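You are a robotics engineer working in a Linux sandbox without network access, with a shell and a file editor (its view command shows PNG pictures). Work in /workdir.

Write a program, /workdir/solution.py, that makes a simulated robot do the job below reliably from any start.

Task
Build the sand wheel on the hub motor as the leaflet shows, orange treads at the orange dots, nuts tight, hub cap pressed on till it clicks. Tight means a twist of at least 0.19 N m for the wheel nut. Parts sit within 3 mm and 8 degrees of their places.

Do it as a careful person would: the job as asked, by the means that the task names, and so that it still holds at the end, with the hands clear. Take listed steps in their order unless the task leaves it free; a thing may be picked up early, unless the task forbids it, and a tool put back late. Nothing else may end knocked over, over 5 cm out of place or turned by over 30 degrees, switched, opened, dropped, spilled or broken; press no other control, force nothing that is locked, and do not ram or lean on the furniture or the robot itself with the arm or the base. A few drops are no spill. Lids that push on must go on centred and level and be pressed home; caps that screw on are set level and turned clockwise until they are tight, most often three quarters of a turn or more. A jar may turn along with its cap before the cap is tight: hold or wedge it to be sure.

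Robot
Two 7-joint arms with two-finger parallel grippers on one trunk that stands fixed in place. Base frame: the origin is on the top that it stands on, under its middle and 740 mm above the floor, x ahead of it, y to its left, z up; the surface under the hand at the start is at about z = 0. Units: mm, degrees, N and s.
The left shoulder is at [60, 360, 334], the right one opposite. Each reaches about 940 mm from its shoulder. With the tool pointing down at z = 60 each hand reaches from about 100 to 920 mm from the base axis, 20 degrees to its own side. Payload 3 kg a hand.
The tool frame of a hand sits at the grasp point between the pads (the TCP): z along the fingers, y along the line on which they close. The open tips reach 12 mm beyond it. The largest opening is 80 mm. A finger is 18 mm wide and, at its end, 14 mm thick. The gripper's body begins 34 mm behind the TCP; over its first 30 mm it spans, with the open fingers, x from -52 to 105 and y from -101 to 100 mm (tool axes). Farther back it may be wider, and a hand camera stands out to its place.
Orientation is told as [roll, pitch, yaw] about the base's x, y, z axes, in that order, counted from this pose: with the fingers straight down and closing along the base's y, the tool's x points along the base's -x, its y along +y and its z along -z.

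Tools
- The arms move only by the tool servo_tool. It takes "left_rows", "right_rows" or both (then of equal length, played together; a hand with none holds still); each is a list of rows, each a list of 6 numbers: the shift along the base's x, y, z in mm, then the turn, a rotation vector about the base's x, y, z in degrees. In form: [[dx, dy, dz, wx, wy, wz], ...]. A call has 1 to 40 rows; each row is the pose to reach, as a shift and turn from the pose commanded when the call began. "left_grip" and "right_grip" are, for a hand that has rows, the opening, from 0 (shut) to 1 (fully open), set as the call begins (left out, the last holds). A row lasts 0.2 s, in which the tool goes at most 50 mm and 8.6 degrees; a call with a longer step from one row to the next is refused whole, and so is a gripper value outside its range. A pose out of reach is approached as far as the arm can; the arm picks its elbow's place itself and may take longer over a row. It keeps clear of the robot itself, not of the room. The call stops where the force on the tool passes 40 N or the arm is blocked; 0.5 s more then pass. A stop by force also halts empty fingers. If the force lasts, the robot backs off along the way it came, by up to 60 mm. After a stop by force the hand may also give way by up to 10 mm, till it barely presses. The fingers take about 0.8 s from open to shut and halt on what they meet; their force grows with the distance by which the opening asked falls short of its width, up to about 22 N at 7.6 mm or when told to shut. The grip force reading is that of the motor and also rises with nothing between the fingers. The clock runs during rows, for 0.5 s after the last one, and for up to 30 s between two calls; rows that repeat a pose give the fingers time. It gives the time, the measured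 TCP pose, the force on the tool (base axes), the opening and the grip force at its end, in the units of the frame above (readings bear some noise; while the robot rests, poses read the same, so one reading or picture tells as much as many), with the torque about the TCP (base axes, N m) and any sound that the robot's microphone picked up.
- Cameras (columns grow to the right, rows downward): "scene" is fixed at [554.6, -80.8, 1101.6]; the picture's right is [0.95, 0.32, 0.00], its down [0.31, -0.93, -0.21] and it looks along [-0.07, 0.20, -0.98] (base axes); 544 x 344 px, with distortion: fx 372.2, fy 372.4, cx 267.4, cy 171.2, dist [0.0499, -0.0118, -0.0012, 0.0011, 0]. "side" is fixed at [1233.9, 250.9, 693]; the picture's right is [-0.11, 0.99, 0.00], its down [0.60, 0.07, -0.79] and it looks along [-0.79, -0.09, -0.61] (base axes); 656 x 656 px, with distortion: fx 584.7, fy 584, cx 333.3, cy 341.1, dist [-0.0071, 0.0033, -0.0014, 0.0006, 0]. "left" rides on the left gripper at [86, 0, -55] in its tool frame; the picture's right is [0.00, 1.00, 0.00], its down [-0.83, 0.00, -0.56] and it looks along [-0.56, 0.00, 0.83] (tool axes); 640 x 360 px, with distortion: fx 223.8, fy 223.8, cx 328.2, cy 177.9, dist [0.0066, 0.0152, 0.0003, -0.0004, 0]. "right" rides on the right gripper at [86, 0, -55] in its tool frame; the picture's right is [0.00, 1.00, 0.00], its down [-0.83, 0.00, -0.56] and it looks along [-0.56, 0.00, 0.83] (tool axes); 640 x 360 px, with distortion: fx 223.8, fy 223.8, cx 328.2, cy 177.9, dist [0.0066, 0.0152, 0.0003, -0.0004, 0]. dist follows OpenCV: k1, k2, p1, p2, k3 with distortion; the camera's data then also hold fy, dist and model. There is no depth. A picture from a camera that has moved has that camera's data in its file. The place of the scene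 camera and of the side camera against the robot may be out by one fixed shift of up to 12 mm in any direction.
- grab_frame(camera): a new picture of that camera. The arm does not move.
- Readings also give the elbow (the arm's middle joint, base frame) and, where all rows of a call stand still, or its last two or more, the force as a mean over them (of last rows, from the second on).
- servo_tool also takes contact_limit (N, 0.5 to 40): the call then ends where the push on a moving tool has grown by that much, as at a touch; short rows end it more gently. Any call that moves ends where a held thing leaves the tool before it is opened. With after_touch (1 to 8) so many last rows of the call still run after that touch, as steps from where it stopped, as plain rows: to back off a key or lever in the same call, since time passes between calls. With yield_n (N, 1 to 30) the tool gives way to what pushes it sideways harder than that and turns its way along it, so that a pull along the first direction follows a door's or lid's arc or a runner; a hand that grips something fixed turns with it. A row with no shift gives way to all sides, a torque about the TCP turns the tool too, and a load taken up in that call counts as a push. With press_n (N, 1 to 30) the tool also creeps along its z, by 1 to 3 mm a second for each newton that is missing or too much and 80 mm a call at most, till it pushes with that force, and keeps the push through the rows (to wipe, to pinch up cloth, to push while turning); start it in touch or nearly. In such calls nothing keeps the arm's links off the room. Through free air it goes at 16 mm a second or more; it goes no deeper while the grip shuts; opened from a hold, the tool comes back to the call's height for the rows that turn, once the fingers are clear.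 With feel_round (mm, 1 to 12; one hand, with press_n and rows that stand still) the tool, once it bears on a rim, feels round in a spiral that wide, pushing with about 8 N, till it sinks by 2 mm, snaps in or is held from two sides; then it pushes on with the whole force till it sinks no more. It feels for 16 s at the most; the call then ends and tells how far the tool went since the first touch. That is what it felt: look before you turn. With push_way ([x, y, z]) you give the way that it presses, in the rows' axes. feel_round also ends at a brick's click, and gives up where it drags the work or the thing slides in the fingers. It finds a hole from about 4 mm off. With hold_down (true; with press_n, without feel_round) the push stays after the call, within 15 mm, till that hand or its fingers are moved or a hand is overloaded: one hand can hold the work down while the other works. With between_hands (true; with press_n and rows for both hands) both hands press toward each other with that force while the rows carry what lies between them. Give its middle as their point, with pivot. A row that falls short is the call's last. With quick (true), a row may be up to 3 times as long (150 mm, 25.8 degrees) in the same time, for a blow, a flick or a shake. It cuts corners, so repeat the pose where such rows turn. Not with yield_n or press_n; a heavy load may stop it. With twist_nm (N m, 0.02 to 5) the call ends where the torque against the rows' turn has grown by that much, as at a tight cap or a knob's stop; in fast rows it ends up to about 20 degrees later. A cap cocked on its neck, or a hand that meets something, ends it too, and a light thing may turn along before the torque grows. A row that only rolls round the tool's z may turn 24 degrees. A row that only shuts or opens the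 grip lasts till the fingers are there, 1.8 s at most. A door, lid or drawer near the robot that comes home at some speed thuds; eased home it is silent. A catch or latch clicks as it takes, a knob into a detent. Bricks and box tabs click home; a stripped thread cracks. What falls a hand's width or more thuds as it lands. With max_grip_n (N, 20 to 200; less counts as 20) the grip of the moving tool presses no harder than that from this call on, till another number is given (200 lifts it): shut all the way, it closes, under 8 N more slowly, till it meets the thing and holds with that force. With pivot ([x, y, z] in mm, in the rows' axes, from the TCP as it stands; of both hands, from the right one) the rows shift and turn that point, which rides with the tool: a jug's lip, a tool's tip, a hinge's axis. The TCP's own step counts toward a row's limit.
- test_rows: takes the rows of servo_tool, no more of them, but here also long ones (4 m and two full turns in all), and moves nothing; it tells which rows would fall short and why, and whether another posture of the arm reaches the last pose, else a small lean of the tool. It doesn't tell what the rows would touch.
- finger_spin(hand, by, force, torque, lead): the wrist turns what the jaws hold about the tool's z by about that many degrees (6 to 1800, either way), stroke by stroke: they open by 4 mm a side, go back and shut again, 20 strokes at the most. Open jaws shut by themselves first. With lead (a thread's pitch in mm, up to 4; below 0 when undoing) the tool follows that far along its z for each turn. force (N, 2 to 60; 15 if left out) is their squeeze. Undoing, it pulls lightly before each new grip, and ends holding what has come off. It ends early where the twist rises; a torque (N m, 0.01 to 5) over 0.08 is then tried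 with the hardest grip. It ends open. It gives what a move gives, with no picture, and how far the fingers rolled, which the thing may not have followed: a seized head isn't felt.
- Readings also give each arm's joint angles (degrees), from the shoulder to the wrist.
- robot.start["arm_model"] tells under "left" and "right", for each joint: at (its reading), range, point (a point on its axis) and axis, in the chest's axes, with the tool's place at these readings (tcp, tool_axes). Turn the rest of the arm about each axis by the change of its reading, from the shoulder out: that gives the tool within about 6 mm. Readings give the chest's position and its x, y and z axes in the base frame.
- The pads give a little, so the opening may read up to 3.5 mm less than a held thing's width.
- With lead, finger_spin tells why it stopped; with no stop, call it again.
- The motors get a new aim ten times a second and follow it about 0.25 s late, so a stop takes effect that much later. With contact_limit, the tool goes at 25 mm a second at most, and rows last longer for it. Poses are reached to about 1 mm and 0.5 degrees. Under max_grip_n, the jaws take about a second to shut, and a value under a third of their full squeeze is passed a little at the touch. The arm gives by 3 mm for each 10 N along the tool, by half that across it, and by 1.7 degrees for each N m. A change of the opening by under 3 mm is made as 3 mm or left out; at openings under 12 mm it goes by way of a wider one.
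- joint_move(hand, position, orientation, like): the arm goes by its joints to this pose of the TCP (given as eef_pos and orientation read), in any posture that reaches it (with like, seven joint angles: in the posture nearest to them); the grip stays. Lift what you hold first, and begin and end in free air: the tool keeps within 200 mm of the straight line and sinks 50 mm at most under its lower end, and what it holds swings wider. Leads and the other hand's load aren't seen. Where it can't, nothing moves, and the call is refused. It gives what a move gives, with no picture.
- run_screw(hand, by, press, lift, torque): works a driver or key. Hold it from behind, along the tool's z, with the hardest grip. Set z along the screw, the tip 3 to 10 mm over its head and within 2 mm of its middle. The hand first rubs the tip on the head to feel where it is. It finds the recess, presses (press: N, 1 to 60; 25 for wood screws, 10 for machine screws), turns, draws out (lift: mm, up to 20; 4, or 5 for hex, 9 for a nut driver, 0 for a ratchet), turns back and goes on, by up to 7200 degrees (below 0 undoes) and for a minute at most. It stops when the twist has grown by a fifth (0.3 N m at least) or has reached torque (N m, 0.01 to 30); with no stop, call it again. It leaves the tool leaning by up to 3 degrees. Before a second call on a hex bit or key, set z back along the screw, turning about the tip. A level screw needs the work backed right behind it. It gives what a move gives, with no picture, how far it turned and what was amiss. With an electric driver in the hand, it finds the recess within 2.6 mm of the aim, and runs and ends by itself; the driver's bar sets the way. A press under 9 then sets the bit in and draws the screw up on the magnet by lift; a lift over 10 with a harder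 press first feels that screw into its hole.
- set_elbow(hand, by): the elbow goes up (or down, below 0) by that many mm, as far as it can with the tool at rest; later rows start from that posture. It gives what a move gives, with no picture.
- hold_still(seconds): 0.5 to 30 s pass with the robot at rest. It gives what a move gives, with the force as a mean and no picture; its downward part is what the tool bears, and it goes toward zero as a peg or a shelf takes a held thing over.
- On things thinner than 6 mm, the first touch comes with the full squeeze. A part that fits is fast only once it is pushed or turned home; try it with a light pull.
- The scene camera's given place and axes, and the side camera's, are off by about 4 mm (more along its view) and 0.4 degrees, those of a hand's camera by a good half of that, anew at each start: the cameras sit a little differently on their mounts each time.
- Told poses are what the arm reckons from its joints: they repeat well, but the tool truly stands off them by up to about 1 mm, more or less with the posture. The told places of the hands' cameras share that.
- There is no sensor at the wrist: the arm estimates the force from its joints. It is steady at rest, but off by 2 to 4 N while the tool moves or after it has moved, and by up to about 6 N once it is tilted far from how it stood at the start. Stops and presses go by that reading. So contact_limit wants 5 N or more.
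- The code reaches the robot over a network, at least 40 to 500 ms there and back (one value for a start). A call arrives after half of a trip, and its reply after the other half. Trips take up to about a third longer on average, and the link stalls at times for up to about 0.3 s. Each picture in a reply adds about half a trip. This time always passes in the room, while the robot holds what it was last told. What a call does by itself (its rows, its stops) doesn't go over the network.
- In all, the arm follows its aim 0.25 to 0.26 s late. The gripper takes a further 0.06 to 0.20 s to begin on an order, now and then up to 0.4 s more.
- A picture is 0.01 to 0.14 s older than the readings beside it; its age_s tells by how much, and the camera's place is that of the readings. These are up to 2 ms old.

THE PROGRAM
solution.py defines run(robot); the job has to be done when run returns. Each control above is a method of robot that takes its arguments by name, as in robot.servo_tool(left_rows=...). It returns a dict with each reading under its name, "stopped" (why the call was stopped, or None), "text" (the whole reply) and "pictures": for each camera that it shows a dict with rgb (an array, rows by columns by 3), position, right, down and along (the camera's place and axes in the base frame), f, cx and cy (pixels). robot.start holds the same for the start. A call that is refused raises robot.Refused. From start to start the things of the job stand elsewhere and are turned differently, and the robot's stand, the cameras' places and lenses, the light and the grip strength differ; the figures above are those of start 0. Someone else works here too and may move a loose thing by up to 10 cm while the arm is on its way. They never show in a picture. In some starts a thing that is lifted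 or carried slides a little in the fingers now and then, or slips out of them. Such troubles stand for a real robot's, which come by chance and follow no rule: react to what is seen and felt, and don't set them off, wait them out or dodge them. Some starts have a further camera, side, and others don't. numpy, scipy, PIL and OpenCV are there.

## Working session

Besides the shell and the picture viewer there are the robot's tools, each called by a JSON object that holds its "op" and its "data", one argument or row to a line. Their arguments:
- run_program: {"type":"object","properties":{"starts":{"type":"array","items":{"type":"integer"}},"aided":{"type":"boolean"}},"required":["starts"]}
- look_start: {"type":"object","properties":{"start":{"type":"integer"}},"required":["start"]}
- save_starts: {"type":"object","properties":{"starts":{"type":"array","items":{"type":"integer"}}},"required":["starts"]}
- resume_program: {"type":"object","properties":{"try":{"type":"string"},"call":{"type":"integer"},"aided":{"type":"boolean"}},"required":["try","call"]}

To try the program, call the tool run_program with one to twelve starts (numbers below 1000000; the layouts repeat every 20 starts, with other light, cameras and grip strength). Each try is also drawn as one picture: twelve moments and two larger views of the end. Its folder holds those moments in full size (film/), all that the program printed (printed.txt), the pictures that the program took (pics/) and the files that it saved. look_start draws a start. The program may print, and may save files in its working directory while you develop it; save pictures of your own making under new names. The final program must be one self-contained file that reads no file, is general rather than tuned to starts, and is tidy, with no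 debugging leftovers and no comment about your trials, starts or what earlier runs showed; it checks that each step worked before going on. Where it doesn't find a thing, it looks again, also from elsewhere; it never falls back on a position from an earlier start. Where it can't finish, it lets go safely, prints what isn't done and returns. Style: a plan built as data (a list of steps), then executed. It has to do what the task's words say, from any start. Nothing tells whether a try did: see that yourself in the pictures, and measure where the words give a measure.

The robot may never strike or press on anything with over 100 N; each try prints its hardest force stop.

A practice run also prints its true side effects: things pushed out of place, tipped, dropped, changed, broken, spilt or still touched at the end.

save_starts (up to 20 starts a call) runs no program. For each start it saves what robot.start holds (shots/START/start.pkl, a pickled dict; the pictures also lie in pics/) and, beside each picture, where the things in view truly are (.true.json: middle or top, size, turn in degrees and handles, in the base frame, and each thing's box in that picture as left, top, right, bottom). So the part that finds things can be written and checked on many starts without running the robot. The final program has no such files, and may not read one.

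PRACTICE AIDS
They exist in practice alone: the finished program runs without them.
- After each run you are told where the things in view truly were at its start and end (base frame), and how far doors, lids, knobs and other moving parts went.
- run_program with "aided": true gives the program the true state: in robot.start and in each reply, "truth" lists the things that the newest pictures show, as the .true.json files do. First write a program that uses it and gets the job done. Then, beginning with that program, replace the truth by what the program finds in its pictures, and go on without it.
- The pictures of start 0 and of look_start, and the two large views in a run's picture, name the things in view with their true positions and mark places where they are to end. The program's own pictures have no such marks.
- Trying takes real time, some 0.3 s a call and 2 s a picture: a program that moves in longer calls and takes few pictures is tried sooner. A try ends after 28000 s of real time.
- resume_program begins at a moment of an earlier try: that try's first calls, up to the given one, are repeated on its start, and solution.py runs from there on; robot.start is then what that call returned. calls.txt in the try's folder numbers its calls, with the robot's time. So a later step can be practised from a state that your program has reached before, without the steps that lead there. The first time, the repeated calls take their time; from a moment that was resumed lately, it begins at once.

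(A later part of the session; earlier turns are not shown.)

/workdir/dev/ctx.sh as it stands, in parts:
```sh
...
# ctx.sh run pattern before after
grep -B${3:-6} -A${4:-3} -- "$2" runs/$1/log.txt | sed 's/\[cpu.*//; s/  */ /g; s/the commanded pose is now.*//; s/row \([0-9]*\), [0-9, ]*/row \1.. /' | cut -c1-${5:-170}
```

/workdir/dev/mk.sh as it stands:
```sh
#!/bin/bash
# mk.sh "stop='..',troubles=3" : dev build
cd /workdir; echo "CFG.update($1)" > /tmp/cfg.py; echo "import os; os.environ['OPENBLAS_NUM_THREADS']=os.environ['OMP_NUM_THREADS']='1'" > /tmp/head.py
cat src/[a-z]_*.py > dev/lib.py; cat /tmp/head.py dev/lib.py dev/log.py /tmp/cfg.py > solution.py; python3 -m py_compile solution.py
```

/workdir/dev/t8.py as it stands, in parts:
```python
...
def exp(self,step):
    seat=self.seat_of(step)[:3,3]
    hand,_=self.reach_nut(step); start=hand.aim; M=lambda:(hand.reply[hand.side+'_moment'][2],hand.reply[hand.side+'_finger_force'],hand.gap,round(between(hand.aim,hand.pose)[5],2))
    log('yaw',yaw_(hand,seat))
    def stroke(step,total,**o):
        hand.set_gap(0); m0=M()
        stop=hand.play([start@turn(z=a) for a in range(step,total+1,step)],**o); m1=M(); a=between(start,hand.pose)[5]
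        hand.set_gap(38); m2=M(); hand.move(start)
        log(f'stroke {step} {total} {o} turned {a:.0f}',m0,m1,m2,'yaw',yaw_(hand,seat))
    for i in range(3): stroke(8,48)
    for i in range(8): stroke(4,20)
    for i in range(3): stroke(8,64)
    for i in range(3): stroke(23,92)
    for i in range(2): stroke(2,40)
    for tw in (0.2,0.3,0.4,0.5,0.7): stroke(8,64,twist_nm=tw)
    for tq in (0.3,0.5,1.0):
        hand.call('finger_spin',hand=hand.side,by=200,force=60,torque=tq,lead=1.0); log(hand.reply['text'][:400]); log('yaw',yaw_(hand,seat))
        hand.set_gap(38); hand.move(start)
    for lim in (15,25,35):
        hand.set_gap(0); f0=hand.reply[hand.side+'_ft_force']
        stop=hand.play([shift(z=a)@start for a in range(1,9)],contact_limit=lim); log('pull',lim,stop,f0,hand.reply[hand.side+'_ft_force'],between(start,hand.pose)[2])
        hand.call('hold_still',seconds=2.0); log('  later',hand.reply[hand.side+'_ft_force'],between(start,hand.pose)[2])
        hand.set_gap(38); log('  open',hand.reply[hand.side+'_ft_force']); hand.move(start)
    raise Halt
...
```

```bash
cd /workdir; cut -c1-250 runs/029_start74/log.txt; tail -14 runs/029_start74/calls.txt; tail -5 solution.py
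```

```text
 503     0 screw nut 1 down [cpu 2 real 0]
 506  1051    see r  wheel nut 0.39 n1 d[  -0.3    3.9    3.1   83.5 -115.2   60.6] terr [-0.1  2.9 10.3] tilt 128/0
 515  1068   trouble: not in place: wheel nut at [491.  -9. 136.] [cpu 5 real 17]
526 1046.9 s finger_spin
527 1048.5 s servo_tool
528 1048.8 s test_rows
529 1050.7 s servo_tool
530 1050.9 s grab_frame
531 1052.4 s test_rows
532 1056.3 s servo_tool
533 1056.5 s grab_frame
534 1057.0 s test_rows
535 1063.9 s servo_tool
536 1064.1 s grab_frame
537 1064.6 s test_rows
538 1068.5 s servo_tool
539 1068.7 s grab_frame
        hand.set_gap(38); log('  open',hand.reply[hand.side+'_ft_force']); hand.move(start)
    raise Halt
Job.screw_down=exp
for st in PLAN:
    if st.words.startswith('screw nut 1'): st.action=lambda job,_:exp(job,NUTS[0])
```

```bash
cd /workdir; cat dev/ed.py; cat src/d_find.py | sed -n 95,252p; sed -i 's/    hand,_=self.reach_nut(step); start=hand.aim; M=/    self.seated_by(step).pose=self.seat_of(step)\n    hand,_=self.reach_nut(step); start=hand.aim; M=/' dev/t8.py; bash dev/mk.sh "resume='/workdir/dev/ck.pkl',troubles=1"; cat dev/t8.py >> solution.py; python3 -m py_compile solution.py
```

```text
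def sub(f,a,b,n=1):
    p='/workdir/'+f; s=open(p).read(); assert s.count(a)>=1,(f,a); assert n==0 or s.count(a)==n,(f,a,s.count(a)); open(p,'w').write(s.replace(a,b))
        votes, weight = np.zeros((*cells.shape[:3], 4)), np.zeros(cells.shape[:3])
        count = np.zeros(cells.shape[:3], int)
        for view in views:
            uv = view.project(cells)
            shown = view.inside(uv)
            shown[shown] = sample(view.clear, uv[shown]) > 0.5
            near = 1e4 / np.sum((cells[shown] - view.eye) ** 2, 1)
            votes[shown] += near[:, None] * sample(view.tints, uv[shown])[:, :BLUE] / 255
            weight[shown] += near
            count += shown
        return votes / (weight[..., None] + 1e-9) * (count >= min(3, len(views)))[..., None]

    def fill(self, least):
        self.filled = self.shares.sum(3) > least

    def of(self, kind):
        """The filled cells that have this kind's tints."""
        return self.filled & (self.shares[..., list(kind.tints)].sum(3) > 0.5)

    def drop(self, covers):
        cells = self.cells[self.filled]
        self.filled[self.filled] = ~np.concatenate([covers(some) for some in np.array_split(cells, 12)])

    def seed(self, kind):
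        """The middle of the densest lump of this kind's tint, and its bulk against the kind's."""
        cells = (self.filled & (self.shares[..., kind.tints[0]] > 0.5)).astype(np.float32)
        spread = 0.45 * kind.shape.radius / CELL
        lump = (ndimage.gaussian_filter(cells, spread, mode="constant")
                - ndimage.gaussian_filter(cells, 2 * spread, mode="constant", truncate=2.5))
        peak = np.unravel_index(lump.argmax(), lump.shape)
        whole = kind.shape.density(spread * CELL) - kind.shape.density(2 * spread * CELL)
        return self.cells[peak].astype(float), lump[peak] / whole

    def settle(self, kind, seed, floor=None):
        """Poses near the seed, best first, in which the shape lies snugly within the hull.

        With the height of a floor, only poses in which it rests on that."""
        first = np.maximum(((seed - self.low) / CELL).astype(int) - 22, 0)
        cells = np.pad(self.of(kind)[tuple(slice(i, i + 45) for i in first)], 4)
        depth = ndimage.distance_transform_edt(~cells) - ndimage.distance_transform_edt(cells)
        depth = ndimage.gaussian_filter(CELL * (depth - 0.5 * np.sign(depth)), 0.6)
        fields = np.stack([depth, *np.gradient(depth, CELL)], -1)
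        ups = [up for up in itertools.product((-1, 0, 1), repeat=3) if any(up)]
        if floor is not None:
            ups = [up for up, _ in kind.shape.rests]
        spins = np.array([(turn(z=a) @ inv(frame(np.zeros(3), up, [0.3, 0.5, 0.81])))[:3, :3]
                          for up in ups for a in range(0, 360, 30)])
        places, damping = np.tile(seed, (len(spins), 1)), np.repeat([1.0, 0.1], 3)
        if floor is not None:
            places[:, 2] = floor - (kind.shape.corners @ spins[:, 2].T).min(0)
            damping[2:5] = 1e6
        for _ in range(14):
            arms = kind.shape.corners @ spins.transpose(0, 2, 1)
            index = (arms + places[:, None] - self.low) / CELL - first + 4
            nearest = np.clip(np.round(index).astype(int), 0, np.array(depth.shape) - 1)
            values = fields[nearest[..., 0], nearest[..., 1], nearest[..., 2]]
            normal = values[..., 1:]
            off = values[..., 0] + CELL * np.sum(normal * (index - nearest), 2)
            trust = np.where(off > 0, 1.0, 0.35) / (1 + (off / 4) ** 2)
            slope = np.concatenate([normal, np.radians(np.cross(arms, normal))], 2)
            weighted = (slope * trust[..., None]).transpose(0, 2, 1)
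            step = -np.linalg.solve(weighted @ slope + np.diag(damping), weighted @ off[..., None])[..., 0]
            places += step[:, :3]
            spins = Rotation.from_rotvec(step[:, 3:], degrees=True).as_matrix() @ spins
        poses = np.tile(np.eye(4), (len(spins), 1, 1))
        poses[:, :3, :3], poses[:, :3, 3] = spins, places
        cost = (np.where(off > 0, 1.0, 0.35) * np.log1p((off / 2.5) ** 2)).mean(1)
        best = []
        for i in np.argsort(cost + 9 * (np.linalg.norm(places - seed, axis=1) > 0.7 * kind.shape.radius)):
            if len(best) < len(spins) // 8 and all(kind.shape.differs(poses[i], other) > 7 for other in best):
                best.append(poses[i])
        return best


def tint_share(kind, pose, views, screens=()):
    """How much of the shape's skin shows in the tints that it has."""
    if not kind.tints:
        return 1.0
    shape, right, total = kind.shape, 0.0, 5.0
    for view in views:
        points = apply(pose, shape.skin)
        uv = view.project(points)
        shown = view.inside(uv) & ~hidden(shape.solids, shape.skin, apply(inv(pose), view.eye), 2.5)
        shown &= (sample(view.clear, uv) > 0.5) & ~hidden(screens, points, view.eye)
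        tint = np.where(shape.skin[shown, 2] < 0, kind.tints[-1], kind.tints[0])
        right += sample(view.tints, uv[shown])[np.arange(len(tint)), tint].sum() / 255
        total += len(tint)
    return right / total


def nearest_views(views, place, most=5):
    showing = [v for v in views if v.inside(v.project(place), 10) and sample(v.clear, v.project(place)) > 0.5]
    return sorted(showing, key=lambda view: np.linalg.norm(view.eye - place))[:most]


def clutter(shape, pose, views):
    """How much the views show of edges within the shape's outline where it has none."""
    found = [np.zeros(1)]
    for view in views:
        covered = np.zeros_like(view.clear)
        for block in shape.blocks:
            cv2.fillConvexPoly(covered, view.outline(apply(pose, block)), 1)
        uv = np.argwhere(covered & view.clear)[:, ::-1]
        edges = view.project(apply(pose, shape.points[shape.seen(apply(inv(pose), view.eye))]))
        uv = uv[view.inside(uv) & (cKDTree(edges).query(uv)[0] > 2.2)]
        change = np.linalg.norm([sample(view.rgb, uv + d) - sample(view.rgb, uv - d) for d in np.eye(2)], axis=(0, 2))
        found.append(plainness(change / 2, sample(view.rgb, uv).mean(1)) ** 2)
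    return np.concatenate(found).mean()


def identify(kind, guesses, views, screens, doubt=0.0, colour=1.0):
    """The pose, near one of the guesses, that agrees best with the views, and its score.

    While the score is under doubt, the turned poses that look much the same are tried too.
    colour is how much the tints count beside the edges; glare spoils them in a near view."""
    shape, views = kind.shape, nearest_views(views, guesses[0][:3, 3], 6)

    def best_of(poses):
        for number, reaches, most in ((3, (4, 2, 1.2), 8), (6, (3, 2, 1.5, 1), 2), (6, (2, 1.5, 1, 1), 1)):
            fitted = [fit(shape, pose, views[:number], reaches, (4, 6), screens) for pose in poses]
            scores = [score * (1 - colour + colour * tint_share(kind, pose, views[:number], screens))
                      for pose, score in fitted]
            poses = [fitted[i][0] for i in np.argsort(scores)[::-1][:most]]
        return poses[0], max(scores)

    if not views:
        return guesses[0], 0.0
    pose, score = best_of(guesses)
    while shape.twins and 0.1 < score < doubt:
        twin, rival = best_of([pose @ twin for twin in shape.twins])
        if rival - clutter(shape, twin, views) < score - clutter(shape, pose, views) + 0.01:
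            break
        pose, score = twin, rival
    return pose, score


def find_parts(wanted, views, low, high, taken, screens, floor):
    """Up to the wanted number of each kind within a box of space, as (kind, pose)."""
    if not wanted:
        return []
    hull, found, wanted = Hull(views, low, high, taken), [], dict(wanted)
    for least, kind in itertools.product(TINTED, wanted):
        hull.fill(least)
        for other, place in found:
            hull.drop(lambda cells: outside(moved(place, other.shape.solids), cells) < (4 if other is kind else 6))
        for _ in range(2 * wanted[kind] + 3 if wanted[kind] else 0):
            seed, bulk = hull.seed(kind)
            if bulk < 0.3 or not wanted[kind]:
                break
            guesses = hull.settle(kind, seed, floor(seed)) + hull.settle(kind, seed)
            pose, score = identify(kind, guesses, views, screens, doubt=1.0)
            hull.drop(lambda cells: np.linalg.norm(cells - seed, axis=1) < 0.5 * kind.shape.radius)
            if score > SURE + 0.05 and outside(screens, apply(pose, kind.shape.skin)).min() > -3:
                found.append((kind, pose))
                wanted[kind] -= 1
                screens = np.concatenate([screens, moved(pose, kind.shape.solids)])
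                hull.drop(lambda cells: outside(moved(pose, kind.shape.solids), cells) < 4)
    return found
```

{"op": "resume_program", "data": {
  "try": "028_start74",
  "call": 527,
  "aided": true
}}

```text
start 74: the program ran to its end; ended at 1363 s after 154 calls; force stops 0; side effects: none; picture: runs/030_start74/film.png
truly, at the start (base frame, mm): slotted rim middle [712.0, -38.0, 25.0], turned -160.0 degrees; orange tread middle [687.0, 89.0, 41.0], turned 90.0 degrees; black tread middle [770.0, 89.0, 41.0], turned 90.0 degrees; black tread middle [559.0, 70.0, 40.0], turned -80.0 degrees; orange tread middle [542.0, 129.0, 25.0], turned 173.0 degrees; black tread middle [757.0, 213.0, 20.0], turned 127.0 degrees; black tread middle [635.0, 125.0, 25.0], turned -170.0 degrees; orange tread middle [213.0, 89.0, 41.0], turned 90.0 degrees; black tread middle [357.0, 75.0, 25.0], turned 10.0 degrees; black tread middle [130.0, 89.0, 41.0], turned 90.0 degrees; outer rim middle [188.0, -38.0, 23.0], turned 165.0 degrees; wheel nut middle [315.0, 152.0, 23.0], turned 180.0 degrees; wheel nut middle [292.0, 236.0, 12.0], turned 91.0 degrees; wheel nut middle [213.0, 208.0, 12.0], turned 174.0 degrees; hub cap middle [33.0, 172.0, 12.0], turned -164.0 degrees; wheel leaflet middle [468.0, -276.0, 133.0], turned 171.0 degrees
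truly, at the end (base frame, mm): slotted rim middle [451.0, 10.0, 71.0], turned 59.0 degrees; orange tread middle [452.0, 84.0, 86.0], turned 89.0 degrees; black tread middle [524.0, 22.0, 86.0], turned 9.0 degrees; black tread middle [499.0, 67.0, 86.0], turned 49.0 degrees; orange tread middle [387.0, -26.0, 86.0], turned -150.0 degrees; black tread middle [425.0, -59.0, 86.0], turned -111.0 degrees; black tread middle [476.0, -60.0, 86.0], turned -70.0 degrees; orange tread middle [515.0, -27.0, 86.0], turned -30.0 degrees; black tread middle [378.0, 24.0, 86.0], turned 169.0 degrees; black tread middle [404.0, 68.0, 86.0], turned 129.0 degrees; outer rim middle [452.0, 10.0, 121.0], turned 60.0 degrees; wheel nut middle [489.0, -12.0, 133.0], turned 133.0 degrees; wheel nut middle [292.0, 236.0, 12.0], turned 91.0 degrees; wheel nut middle [213.0, 208.0, 12.0], turned 174.0 degrees; hub cap middle [33.0, 172.0, 12.0], turned -164.0 degrees; hub motor middle [451.0, 10.0, 71.0], turned 180.0 degrees
done 17/28 troubles 0 cpu 4 real 770 MB 120
```

```bash
cd /workdir; cut -c1-420 runs/030_start74/log.txt
```

```text
 503     0 screw nut 1 down [cpu 2 real 0]
 506  1051    see r  wheel nut 0.47 n1 d[-0.2 -0.8  1.9  1.2  0.6 -0.1] terr [ 0.5 -1.   0.6] tilt 1/0
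 510  1055 yaw (159.0, 133.0)
 515  1064 stroke 8 48 {} turned -47 (0.09, 39.9, 24.4, np.float64(0.3)) (0.05, 39.3, 24.1, np.float64(0.8)) (-0.08, 0.1, 38.1, np.float64(0.7)) yaw (147.0, 133.0)
 520  1072 stroke 8 48 {} turned -47 (-0.08, 38.8, 24.4, np.float64(0.5)) (0.18, 39.0, 24.4, np.float64(0.6)) (-0.01, 0.2, 38.1, np.float64(0.5)) yaw (146.0, 133.0)
 525  1081 stroke 8 48 {} turned -47 (-0.12, 38.8, 24.4, np.float64(0.4)) (0.28, 39.1, 24.4, np.float64(0.6)) (0.01, 0.1, 38.4, np.float64(0.3)) yaw (145.0, 133.0)
 530  1090 stroke 4 20 {} turned -19 (0.29, 39.3, 24.4, np.float64(0.4)) (0.25, 39.1, 24.1, np.float64(1.0)) (-0.01, 0.0, 38.1, np.float64(0.9)) yaw (144.0, 133.0)
 535  1098 stroke 4 20 {} turned -19 (0.1, 39.4, 24.1, np.float64(0.2)) (0.49, 38.9, 24.1, np.float64(0.8)) (0.13, 0.1, 38.1, np.float64(0.2)) yaw (144.0, 133.0)
 540  1106 stroke 4 20 {} turned -19 (0.25, 38.8, 24.1, np.float64(0.3)) (0.27, 38.9, 24.1, np.float64(0.9)) (0.04, 0.0, 38.1, np.float64(0.8)) yaw (144.0, 133.0)
 545  1114 stroke 4 20 {} turned -19 (-0.13, 39.1, 24.1, np.float64(0.4)) (0.2, 39.5, 24.4, np.float64(0.9)) (-0.19, 0.0, 38.6, np.float64(0.8)) yaw (143.0, 133.0)
 550  1122 stroke 4 20 {} turned -19 (0.02, 39.0, 24.1, np.float64(0.1)) (0.46, 38.7, 24.4, np.float64(1.1)) (0.07, 0.0, 38.6, np.float64(1.0)) yaw (143.0, 133.0)
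 555  1131 stroke 4 20 {} turned -19 (0.29, 38.9, 24.1, np.float64(0.2)) (0.5, 38.9, 24.4, np.float64(1.0)) (0.12, 0.0, 38.6, np.float64(0.7)) yaw (142.0, 133.0)
 560  1139 stroke 4 20 {} turned -19 (-0.08, 39.0, 24.1, np.float64(0.3)) (0.17, 39.3, 24.4, np.float64(0.8)) (-0.12, 0.0, 38.6, np.float64(0.2)) yaw (142.0, 133.0)
 565  1147 stroke 4 20 {} turned -19 (0.07, 38.8, 24.1, np.float64(0.3)) (0.34, 39.3, 24.4, np.float64(0.9)) (0.09, 0.0, 38.6, np.float64(0.8)) yaw (142.0, 133.0)
 570  1156 stroke 8 64 {} turned -63 (0.28, 38.7, 24.1, np.float64(0.3)) (0.24, 38.6, 24.4, np.float64(0.7)) (0.12, 0.2, 38.6, np.float64(0.1)) yaw (141.0, 133.0)
 575  1165 stroke 8 64 {} turned -63 (-0.15, 38.9, 24.1, np.float64(0.2)) (0.22, 38.8, 24.4, np.float64(0.6)) (0.05, 0.0, 38.6, np.float64(0.1)) yaw (141.0, 133.0)
 580  1174 stroke 8 64 {} turned -63 (0.33, 38.9, 24.1, np.float64(0.3)) (0.1, 38.3, 24.4, np.float64(0.8)) (0.0, 0.0, 38.6, np.float64(0.1)) yaw (140.0, 133.0)
 585  1184 stroke 23 92 {} turned -91 (-0.02, 38.5, 24.1, np.float64(0.3)) (0.3, 39.2, 24.1, np.float64(0.8)) (0.04, 0.1, 38.1, np.float64(0.2)) yaw (139.0, 133.0)
 590  1193 stroke 23 92 {} turned -91 (-0.17, 39.2, 24.1, np.float64(0.3)) (0.26, 39.2, 24.1, np.float64(0.7)) (0.08, 0.0, 38.1, np.float64(0.1)) yaw (139.0, 133.0)
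 595  1203 stroke 23 92 {} turned -91 (0.22, 38.9, 24.1, np.float64(0.4)) (0.53, 38.8, 24.4, np.float64(0.8)) (0.14, 0.0, 38.1, np.float64(0.2)) yaw (138.0, 133.0)
 600  1214 stroke 2 40 {} turned -39 (0.18, 38.8, 24.1, np.float64(0.2)) (0.2, 39.0, 24.1, np.float64(0.5)) (0.06, 0.0, 38.1, np.float64(0.4)) yaw (138.0, 133.0)
 605  1225 stroke 2 40 {} turned -39 (-0.04, 39.1, 24.1, np.float64(0.1)) (0.17, 39.1, 24.1, np.float64(0.7)) (-0.05, 0.0, 38.1, np.float64(0.0)) yaw (137.0, 133.0)
 607  1229    STOP servo_tool stopped in row 2 (right hand): the torque grew by the amount asked; the commanded pose is now the measured one
 610  1232 stroke 8 64 {'twist_nm': 0.2} turned -0 (0.09, 39.7, 24.1, np.float64(0.2)) (0.06, 38.2, 24.1, np.float64(0.0)) (0.15, 0.1, 38.1, np.float64(0.1)) yaw (137.0, 133.0)
 612  1236    STOP servo_tool stopped in row 5 (right hand): the torque grew by the amount asked; the commanded pose is now the measured one
 615  1240 stroke 8 64 {'twist_nm': 0.3} turned -24 (0.04, 39.2, 24.1, np.float64(0.3)) (-0.05, 38.7, 24.4, np.float64(0.0)) (0.18, 0.1, 38.6, np.float64(0.6)) yaw (136.0, 133.0)
 617  1243    STOP servo_tool stopped in row 2 (right hand): the torque grew by the amount asked; the commanded pose is now the measured one
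 620  1247 stroke 8 64 {'twist_nm': 0.4} turned -3 (0.21, 38.7, 24.1, np.float64(0.6)) (0.06, 38.9, 24.1, np.float64(0.0)) (0.17, 0.2, 38.1, np.float64(0.0)) yaw (136.0, 133.0)
 625  1257 stroke 8 64 {'twist_nm': 0.5} turned -64 (0.03, 38.8, 24.1, np.float64(-0.1)) (0.05, 39.0, 24.4, np.float64(0.4)) (-0.19, 0.1, 38.6, np.float64(0.3)) yaw (136.0, 133.0)
 630  1268 stroke 8 64 {'twist_nm': 0.7} turned -63 (-0.03, 38.9, 24.1, np.float64(0.0)) (0.28, 39.0, 24.4, np.float64(0.5)) (0.06, 0.0, 38.6, np.float64(-0.2)) yaw (135.0, 133.0)
 631  1281    STOP finger_spin the twist at the wrist rose to the torque asked for
 631  1281    finger_spin 1.0 the twist at the wrist rose to the torque asked for
 631  1281 t: 1281.2
left_eef_pos: [499.7, 539.7, 319.7]
left_orientation: [0.0, -0.2, 0.2]
left_ft_force: [-0.6, -3.0, -1.8]
left_mean force: [-0.6, -3.05, -1.9]
left_moment: [0.35, -0.14, 0.06]
left_finger_gap: 40.6
left_finger_force: 0.0
left_joint angles: [-22.3, -11.7, 0.0, 133.7, 0.1, 57.8, -22.1]
left_elbow: [76.0, 366.0, 660.1]
right_eef_pos: [489.0, -12.0, 148.5]
right_orientation: [0.0, 0.0, 88.6]

 632  1281 yaw (135.0, 133.0)
 635  1305    finger_spin 200.0 None
 635  1305 t: 1304.7
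left_eef_pos: [499.7, 539.7, 319.7]
left_orientation: [0.0, -0.2, 0.2]
left_ft_force: [-0.5, -3.1, -1.9]
left_mean force: [-0.5, -3.06, -1.94]
left_moment: [0.36, -0.14, 0.06]
left_finger_gap: 40.6
left_finger_force: 0.1
left_joint angles: [-22.3, -11.7, 0.0, 133.7, 0.1, 57.8, -22.1]
left_elbow: [76.0, 366.0, 660.1]
right_eef_pos: [488.9, -12.1, 148.2]
right_orientation: [0.1, -0.1, 70.4
 636  1305 yaw (134.0, 133.0)
 639  1328    finger_spin 200.0 None
 639  1328 t: 1327.5
left_eef_pos: [499.7, 539.7, 319.7]
left_orientation: [0.0, -0.2, 0.2]
left_ft_force: [-0.3, -3.1, -1.9]
left_mean force: [-0.25, -3.13, -1.97]
left_moment: [0.35, -0.11, 0.06]
left_finger_gap: 40.6
left_finger_force: 0.1
left_joint angles: [-22.3, -11.7, 0.0, 133.7, 0.1, 57.8, -22.1]
left_elbow: [76.0, 366.0, 660.1]
right_eef_pos: [488.8, -13.1, 147.5]
right_orientation: [-0.2, -0.1, 70
 640  1328 yaw (132.0, 133.0)
 644  1336 pull 15 stopped in row 8 (right hand): the force on the tool changed by as much as was asked; the commanded pose now lies on the row's line, as far along as the tool got [0.5, 2.0, 1.1] [2.1, 1.3, -2.2] 0.8666923255339611
 645  1339    M [0.35, -0.11, 0.07] [-0.31, 0.1, 0.08]
 645  1339   later [2.1, 0.3, -1.7] 0.8666923255339611
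 646  1340   open [0.3, 1.1, 0.6]
 649  1346 pull 25 None [-0.6, 1.5, 0.5] [0.7, 3.5, -15.6] 1.2666923255339668
 650  1349    M [0.36, -0.11, 0.07] [-0.18, -0.07, 0.06]
 650  1349   later [-3.0, 2.3, -20.2] 1.4666923255339839
 651  1352   open [1.6, 1.1, 1.4]
 654  1357 pull 35 None [-2.2, 0.6, 0.1] [0.5, -1.9, -2.2] 6.6666923255339725
 655  1360    M [0.35, -0.11, 0.07] [-0.26, -0.11, -0.08]
 655  1360   later [0.8, -1.9, -2.7] 6.6666923255339725
 656  1362   open [-0.5, -0.4, 0.0]
```

```bash
cd /workdir; for s in 77 79 64 71 63 75; do echo "== $s"; grep -n "trouble" runs/028_start$s/log.txt | sed 's/\[cpu.*//' | cut -c1-170; done; grep -n "passes\|40 N\|force" runs/028_start77/log.txt | cut -c1-250 | head
```

```text
== 77
68: 166   297   trouble: the black tread at [662. 208.  33.] is not as it was seen before 
147: 327   606   trouble: the hands found no way to pass the black tread on 
336: 800  2026   trouble: no hand can take the hub cap at [ 80. 235.  12.] 
344: 806  2026   trouble: no hand can take the hub cap at [ 80. 235.  12.] 
352: 812  2026   trouble: no hand can take the hub cap at [ 80. 235.  12.] 
360: 818  2026   trouble: no hand can take the hub cap at [ 80. 235.  12.] 
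368: 824  2026   trouble: no hand can take the hub cap at [ 80. 235.  12.] 
376: 830  2026   trouble: no hand can take the hub cap at [ 80. 235.  12.] 
384: 836  2026   trouble: no hand can take the hub cap at [ 80. 235.  12.] 
392: 842  2026   trouble: no hand can take the hub cap at [ 80. 235.  12.] 
== 79
111: 265   410   trouble: the black tread at [660. 257.  11.] is not as it was seen before 
141: 340   531   trouble: the hands found no way to pass the black tread on 
157: 379   592   trouble: the hands found no way to pass the black tread on 
188: 452   697   trouble: the hands found no way to pass the black tread on 
206: 490   755   trouble: the black tread slipped out of the right hand at [589.  58. 193.] 
304: 721  1415   trouble: no hand can take the hub cap at [ 82. 234.  13.] 
309: 724  1415   trouble: no hand can take the hub cap at [ 82. 234.  13.] 
314: 727  1415   trouble: no hand can take the hub cap at [ 82. 234.  13.] 
319: 730  1415   trouble: no hand can take the hub cap at [ 82. 234.  13.] 
324: 733  1415   trouble: no hand can take the hub cap at [ 82. 234.  13.] 
== 64
142: 342   571   trouble: the hands found no way to pass the black tread on 
199: 487  1064   trouble: the wheel nut slipped out of the right hand at [187. 178.  73.] 
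210: 511  1116   trouble: the wheel nut slipped out of the right hand at [230. 238.  62.] 
274: 668  1466   trouble: the wheel nut was shut in 
283: 686  1497   trouble: the wheel nut was shut in 
292: 704  1526   trouble: the wheel nut was shut in 
301: 722  1554   trouble: the wheel nut was shut in 
305: 729  1570   trouble: the right hand stopped 13 mm short at the hub cap 
314: 747  1598   trouble: the wheel nut was shut in 
323: 765  1628   trouble: the wheel nut was shut in 
== 71
226: 537  1133   trouble: the wheel nut slipped out of the right hand at [381. 223. 215.] 
251: 603  1213   trouble: no loose wheel nut is to be seen 
316: 702  1306   trouble: there is no free spot in reach for the hub cap 
355: 738  1306   trouble: there is no free spot in reach for the hub cap 
394: 774  1306   trouble: there is no free spot in reach for the hub cap 
433: 810  1306   trouble: there is no free spot in reach for the hub cap 
472: 846  1306   trouble: there is no free spot in reach for the hub cap 
511: 882  1306   trouble: there is no free spot in reach for the hub cap 
550: 918  1306   trouble: there is no free spot in reach for the hub cap 
589: 954  1306   trouble: there is no free spot in reach for the hub cap 
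== 63
144: 333   551   trouble: the hands found no way to pass the black tread on 
187: 446   739   trouble: the wheel nut slipped out of the right hand at [372. 133. 134.] 
196: 470   806   trouble: the wheel nut slipped out of the right hand at [277. 127.  74.] 
215: 503   870   trouble: the right hand finds no way to seat the wheel nut 
320: 796  1948   trouble: the nut is not tight 
348: 875  2103   trouble: the nut is not tight 
376: 954  2257   trouble: the nut is not tight 
404:1033  2411   trouble: the nut is not tight 
432:1112  2567   trouble: the nut is not tight 
460:1191  2723   trouble: the nut is not tight 
== 75
137: 330   572   trouble: the hands found no way to pass the black tread on 
164: 396   674   trouble: the hands found no way to pass the black tread on 
296: 736  1755   trouble: the nut is not tight 
324: 815  1916   trouble: the nut is not tight 
352: 894  2076   trouble: the nut is not tight 
428:1113  2518   trouble: the nut is not tight 
456:1192  2678   trouble: the nut is not tight 
484:1271  2839   trouble: the nut is not tight 
173: 397   730    STOP servo_tool stopped in row 11 (left hand): the force on the tool passed its limit at 40 N (the readings are from after the stop); the commanded pose is now the measured one
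```

```bash
cd /workdir; f() { sed -n "$2p" runs/028_start$1/log.txt | sed 's/\[cpu.*//; s/  */ /g; s/the commanded pose is now.*//; s/row \([0-9]*\), [0-9, ]*/row \1.. /' | cut -c1-${3:-190}; }; f 77 164,180; echo; f 77 326,337; echo ==64; f 64 190,214; f 64 262,284; f 64 301,306
```

```text
 369 676 anchor [-0. -0.4 -0.1 -0. 0. 0.1]
 372 681 see rH black tread 0.48 n1 d[-0.1 0. -0.3 0.1 0.2 0. ] terr [-0.7 -1.2 0.5] tilt 1/0
 372 681 anchor [-0.1 -0.3 -0. -0. 0. 0. ]
 375 686 let go at [ 0. -0.4 1.6 -0. 0.2 -0. ] F [1.7, 0.9, 0.4]
 378 689 see r black tread 0.45 n1 d[-0.6 -0.6 2.4 -0.5 1.8 0.3] terr [-1.5 -1.1 1.1] tilt 2/0
 378 689 check the treads 
 390 711 put the outer rim on 
 395 725 see l outer rim 0.49 n1 d[-0.3 0.5 -0.2 0.1 0.3 0.1] terr [-0.2 0.5 -1.2] tilt 0/0
 395 725 grip l outer rim at [188. -38. 20.] w32 lean 0 gap+14 cost 2.7 spot [ 0. 0. 14.] along [ 0. 0. -1.]
 397 730 STOP servo_tool stopped in row 11 (left hand): the force on the tool passed its limit at 40 N (the readings are from after the stop); 
 398 732 got 32.4 off [-0.5 0.4 0.7] F[1.5, -3.3, 0.1] j[ 40 22 25 148 -39 14 -110]
 401 736 see lH outer rim 0.45 n1 d[-0.9 -0.2 0.9 0.1 0.2 -0.2] terr [-0.2 0.2 0.5] tilt 0/0
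 404 742 see lH outer rim 0.49 n1 d[-0.6 -0.7 -0. 0.1 -0. 0.6] terr [ 0.8 0.2 -0.5] tilt 0/0
 404 742 anchor [0. 0. 0. 0. 0. 0.]
 407 746 see lH outer rim 0.49 n1 d[ 0.2 0.1 -0.3 0.1 0. -0.4] terr [ 0.4 -0. -0.3] tilt 0/0
 407 746 anchor [0. 0. 0. 0. 0. 0.]
 409 751 let go at [ 0.3 -0.5 -0.8 0. -0.1 -0.3] F [0.9, -1.7, 2.5]

 789 2016 test right right hand would fall short: row 11.. (row 11: the arm would meet the other arm; short by 36.0 mm and 2.0 degrees; no clear posture reaches the 
 790 2016 test right right hand would fall short: row 20.. (row 20: the arm would meet the robot's body; short by 29.0 mm and 0.0 degrees; no clear posture reaches the last pose from here; i
 791 2016 test right right hand would fall short: row 16.. (row 16: the arm would meet the other arm; short by 14.0 mm and 5.0 degrees; no clear posture reaches the last pose from here; it d
 792 2016 test right right hand would fall short: row 18.. (row 18: the arm would meet the other arm; short by 12.0 mm and 4.0 degrees; no clear posture reaches the last
 795 2026 test left_ left hand would fall short: row 19.. (row 19: the arm would meet the robot's body; short by 26.0 mm and 0.0 degrees; no clear posture reaches the last pose from here; it
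 796 2026 test left_ left hand would fall short: row 19.. (row 19: the arm would meet the robot's body; short by 26.0 mm and 0.0 degrees; no clear posture reaches the last pose from here; it
 797 2026 test left_ left hand would fall short: row 21.. (row 21: the arm would meet the robot's body; short by 26.0 mm and 0.0 degrees; no clear posture reaches the last pose from here; it
 798 2026 test right right hand would fall short: row 25.. (row 25: the arm would meet the robot's body; short by 18.0 mm and 0.0 degrees; no clear posture reaches the last pose from here; i
 799 2026 test right right hand would fall short: row 22.. (row 22: the arm would meet the other arm; short by 26.0 mm and 2.0 degrees; no clear posture reaches the last pose from here;
 800 2026 test right right hand would fall short: row 20.. (row 20: the arm would meet the other arm; short by 15.0 mm and 1.0 degrees; no clear posture reaches the 
 800 2026 trouble: no hand can take the hub cap at [ 80. 235. 12.] 
 800 2026 set the hub cap on 
==64
 469 1015 finger_spin 680.0 None
 473 1022 see r wheel nut 0.43 n1 d[-0. -0.1 0.1 -0.3 0.2 -0.1] terr [-0.1 -1.2 1.1] tilt 1/0
 477 1042 STOP finger_spin the twist at the wrist rose to the torque asked for
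 477 1042 finger_spin 84.0 the twist at the wrist rose to the torque asked for
 478 1044 set nut 2 on its stud 
 481 1052 see r wheel nut 0.61 n1 d[ 0.2 -0.9 0.6 1.3 0.7 -0.1] terr [ 0.7 -0.8 0.8] tilt 1/0
 481 1052 grip r wheel nut at [187. 178. 24.] w25 lean 0 gap+14 cost 1.2 spot [ 0. 0. 14.] along [ 0. 0. -1.]
 484 1059 got 24.4 off [-0. 0.2 0.1] F[0.9, -0.5, 1.5] j[ 45 36 29 123 -35 29 -49]
 486 1062 STOP servo_tool stopped in row 3 (right hand): the held thing left the tool; 
 487 1064 trouble: the wheel nut slipped out of the right hand at [187. 178. 73.] 
 487 1064 set nut 2 on its stud 
 487 1064 SEARCH
 502 1084 stock 5 views [490, 493, 496, 499, 502] 12s missing {}
 502 1084 hub cap [128. 208. 13.] terr [ 0.3 -0. 1. ] tilt 1/0
 502 1084 wheel nut [230. 238. 13.] terr [-0. -0.8 0.9] tilt 180/180
 502 1084 wheel nut [176. 160. 24.] terr [ 0.2 -0.7 0.4] tilt 87/90
 505 1104 see r wheel nut 0.60 n1 d[ 0.1 -0.2 -0.7 1.7 0.4 0.1] terr [ 0.1 -1. 0.1] tilt 178/180
 505 1104 grip r wheel nut at [230. 238. 12.] w15 lean 0 gap+14 cost 1.7 spot [ 0. -0. -17.] along [-0. 0. 1.]
 508 1111 got 14.4 off [ 0.2 -0.1 -0.3] F[-0.6, 0.7, 2.2] j[ 50 44 25 108 -30 35 -14]
 510 1114 STOP servo_tool stopped in row 4 (right hand): the held thing left the tool; 
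 511 1116 trouble: the wheel nut slipped out of the right hand at [230. 238. 62.] 
 511 1116 set nut 2 on its stud 
 511 1116 SEARCH
 512 1116 test right right hand would fall short: row 12.. (row 12: the arm would meet the other arm; short by 5.0 mm and 6.0 degrees; no clear posture reaches the last pose from here; it do
 513 1116 test right right hand would fall short: row 13.. (row 13: the arm would meet the other arm; short by 1.0 mm and 7.0 degrees; no clear posture reaches the last pose from here; it do
 605 1376 set nut 3 on its stud 
 605 1376 SURVEY
 648 1422 stock 13 views [610, 613, 616, 619, 622, 625, 628, 633, 636, 639, 642, 645, 648] 7s missing {}
 648 1422 hub cap [129. 208. 13.] terr [ 0.9 -0.1 1.1] tilt 1/0
 648 1422 wheel nut [386. -55. 51.] terr [-26.3 -42.8 -82.3] tilt 50/0
 653 1444 see r hub cap 0.54 n1 d[-1.1 -0.3 -1.2 0.8 0.5 -0.1] terr [-0.2 -0.4 -0.1] tilt 0/0
 653 1444 grip r hub cap at [128. 208. 12.] w32 lean 15 gap+14 cost 3.9 spot [-0.4 0.7 10.9] along [ 0.1 -0.2 -1. ]
 656 1450 got 31.6 off [-0.6 -0.3 0.4] F[-1.0, -0.4, 1.3] j[ 61 37 16 126 -39 5 14]
 659 1454 see rH hub cap 0.48 n1 d[-0.2 -0.4 0.2 0.1 -0. -0.1] terr [-0. -1.1 -0.3] tilt 0/0
 659 1454 SET_DOWN
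 662 1457 see rH hub cap 0.47 n1 d[ 0.5 -0. 0. -0.4 -0. -0.1] terr [-0.3 -0.4 -0.3] tilt 0/0
 668 1466 see r hub cap 0.52 n1 d[ 1.3 -1. 1.6 -0.5 0. -0.1] terr [ 1.3 -1. 1.5] tilt 1/0
 668 1466 trouble: the wheel nut was shut in 
 668 1466 set nut 3 on its stud 
 671 1476 see r hub cap 0.47 n1 d[-1.6 0.9 -1. 0.8 0.6 -0.1] terr [-0.3 -0.2 0.5] tilt 0/0
 671 1476 grip r hub cap at [241. 245. 12.] w32 lean 0 gap+14 cost 0.5 spot [ 0. 0. 11.] along [ 0. 0. -1.]
 674 1483 got 31.8 off [ 0.2 -0.2 0.1] F[-0.3, 0.8, 2.3] j[ 55 44 18 106 -23 34 37]
 677 1486 see rH hub cap 0.54 n1 d[-0.6 -0.5 -0.3 -0.2 0.4 -0.1] terr [-0.6 -1.5 0.3] tilt 1/0
 677 1486 SET_DOWN
 680 1489 see rH hub cap 0.57 n1 d[ 0.8 -0.1 -0.1 0. -0.3 -0.1] terr [ 0. -1.6 0.1] tilt 0/1
 686 1497 see r hub cap 0.59 n1 d[ 0. -2.5 -15.2 0.3 0. -0.1] terr [-0.2 -0.9 1.2] tilt 0/0
 686 1497 trouble: the wheel nut was shut in 
 686 1497 set nut 3 on its stud 
 722 1554 trouble: the wheel nut was shut in 
 722 1554 set nut 3 on its stud 
 725 1563 see r hub cap 0.58 n1 d[ 0.6 -0.6 0.2 -0.3 -0.1 -0.1] terr [ 0.1 -1. 1.3] tilt 0/0
 725 1563 grip r hub cap at [240. 245. 13.] w32 lean 0 gap+14 cost 0.5 spot [ 0. 0. 11.] along [ 0. 0. -1.]
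 729 1570 trouble: the right hand stopped 13 mm short at the hub cap 
 729 1570 set nut 3 on its stud 
```

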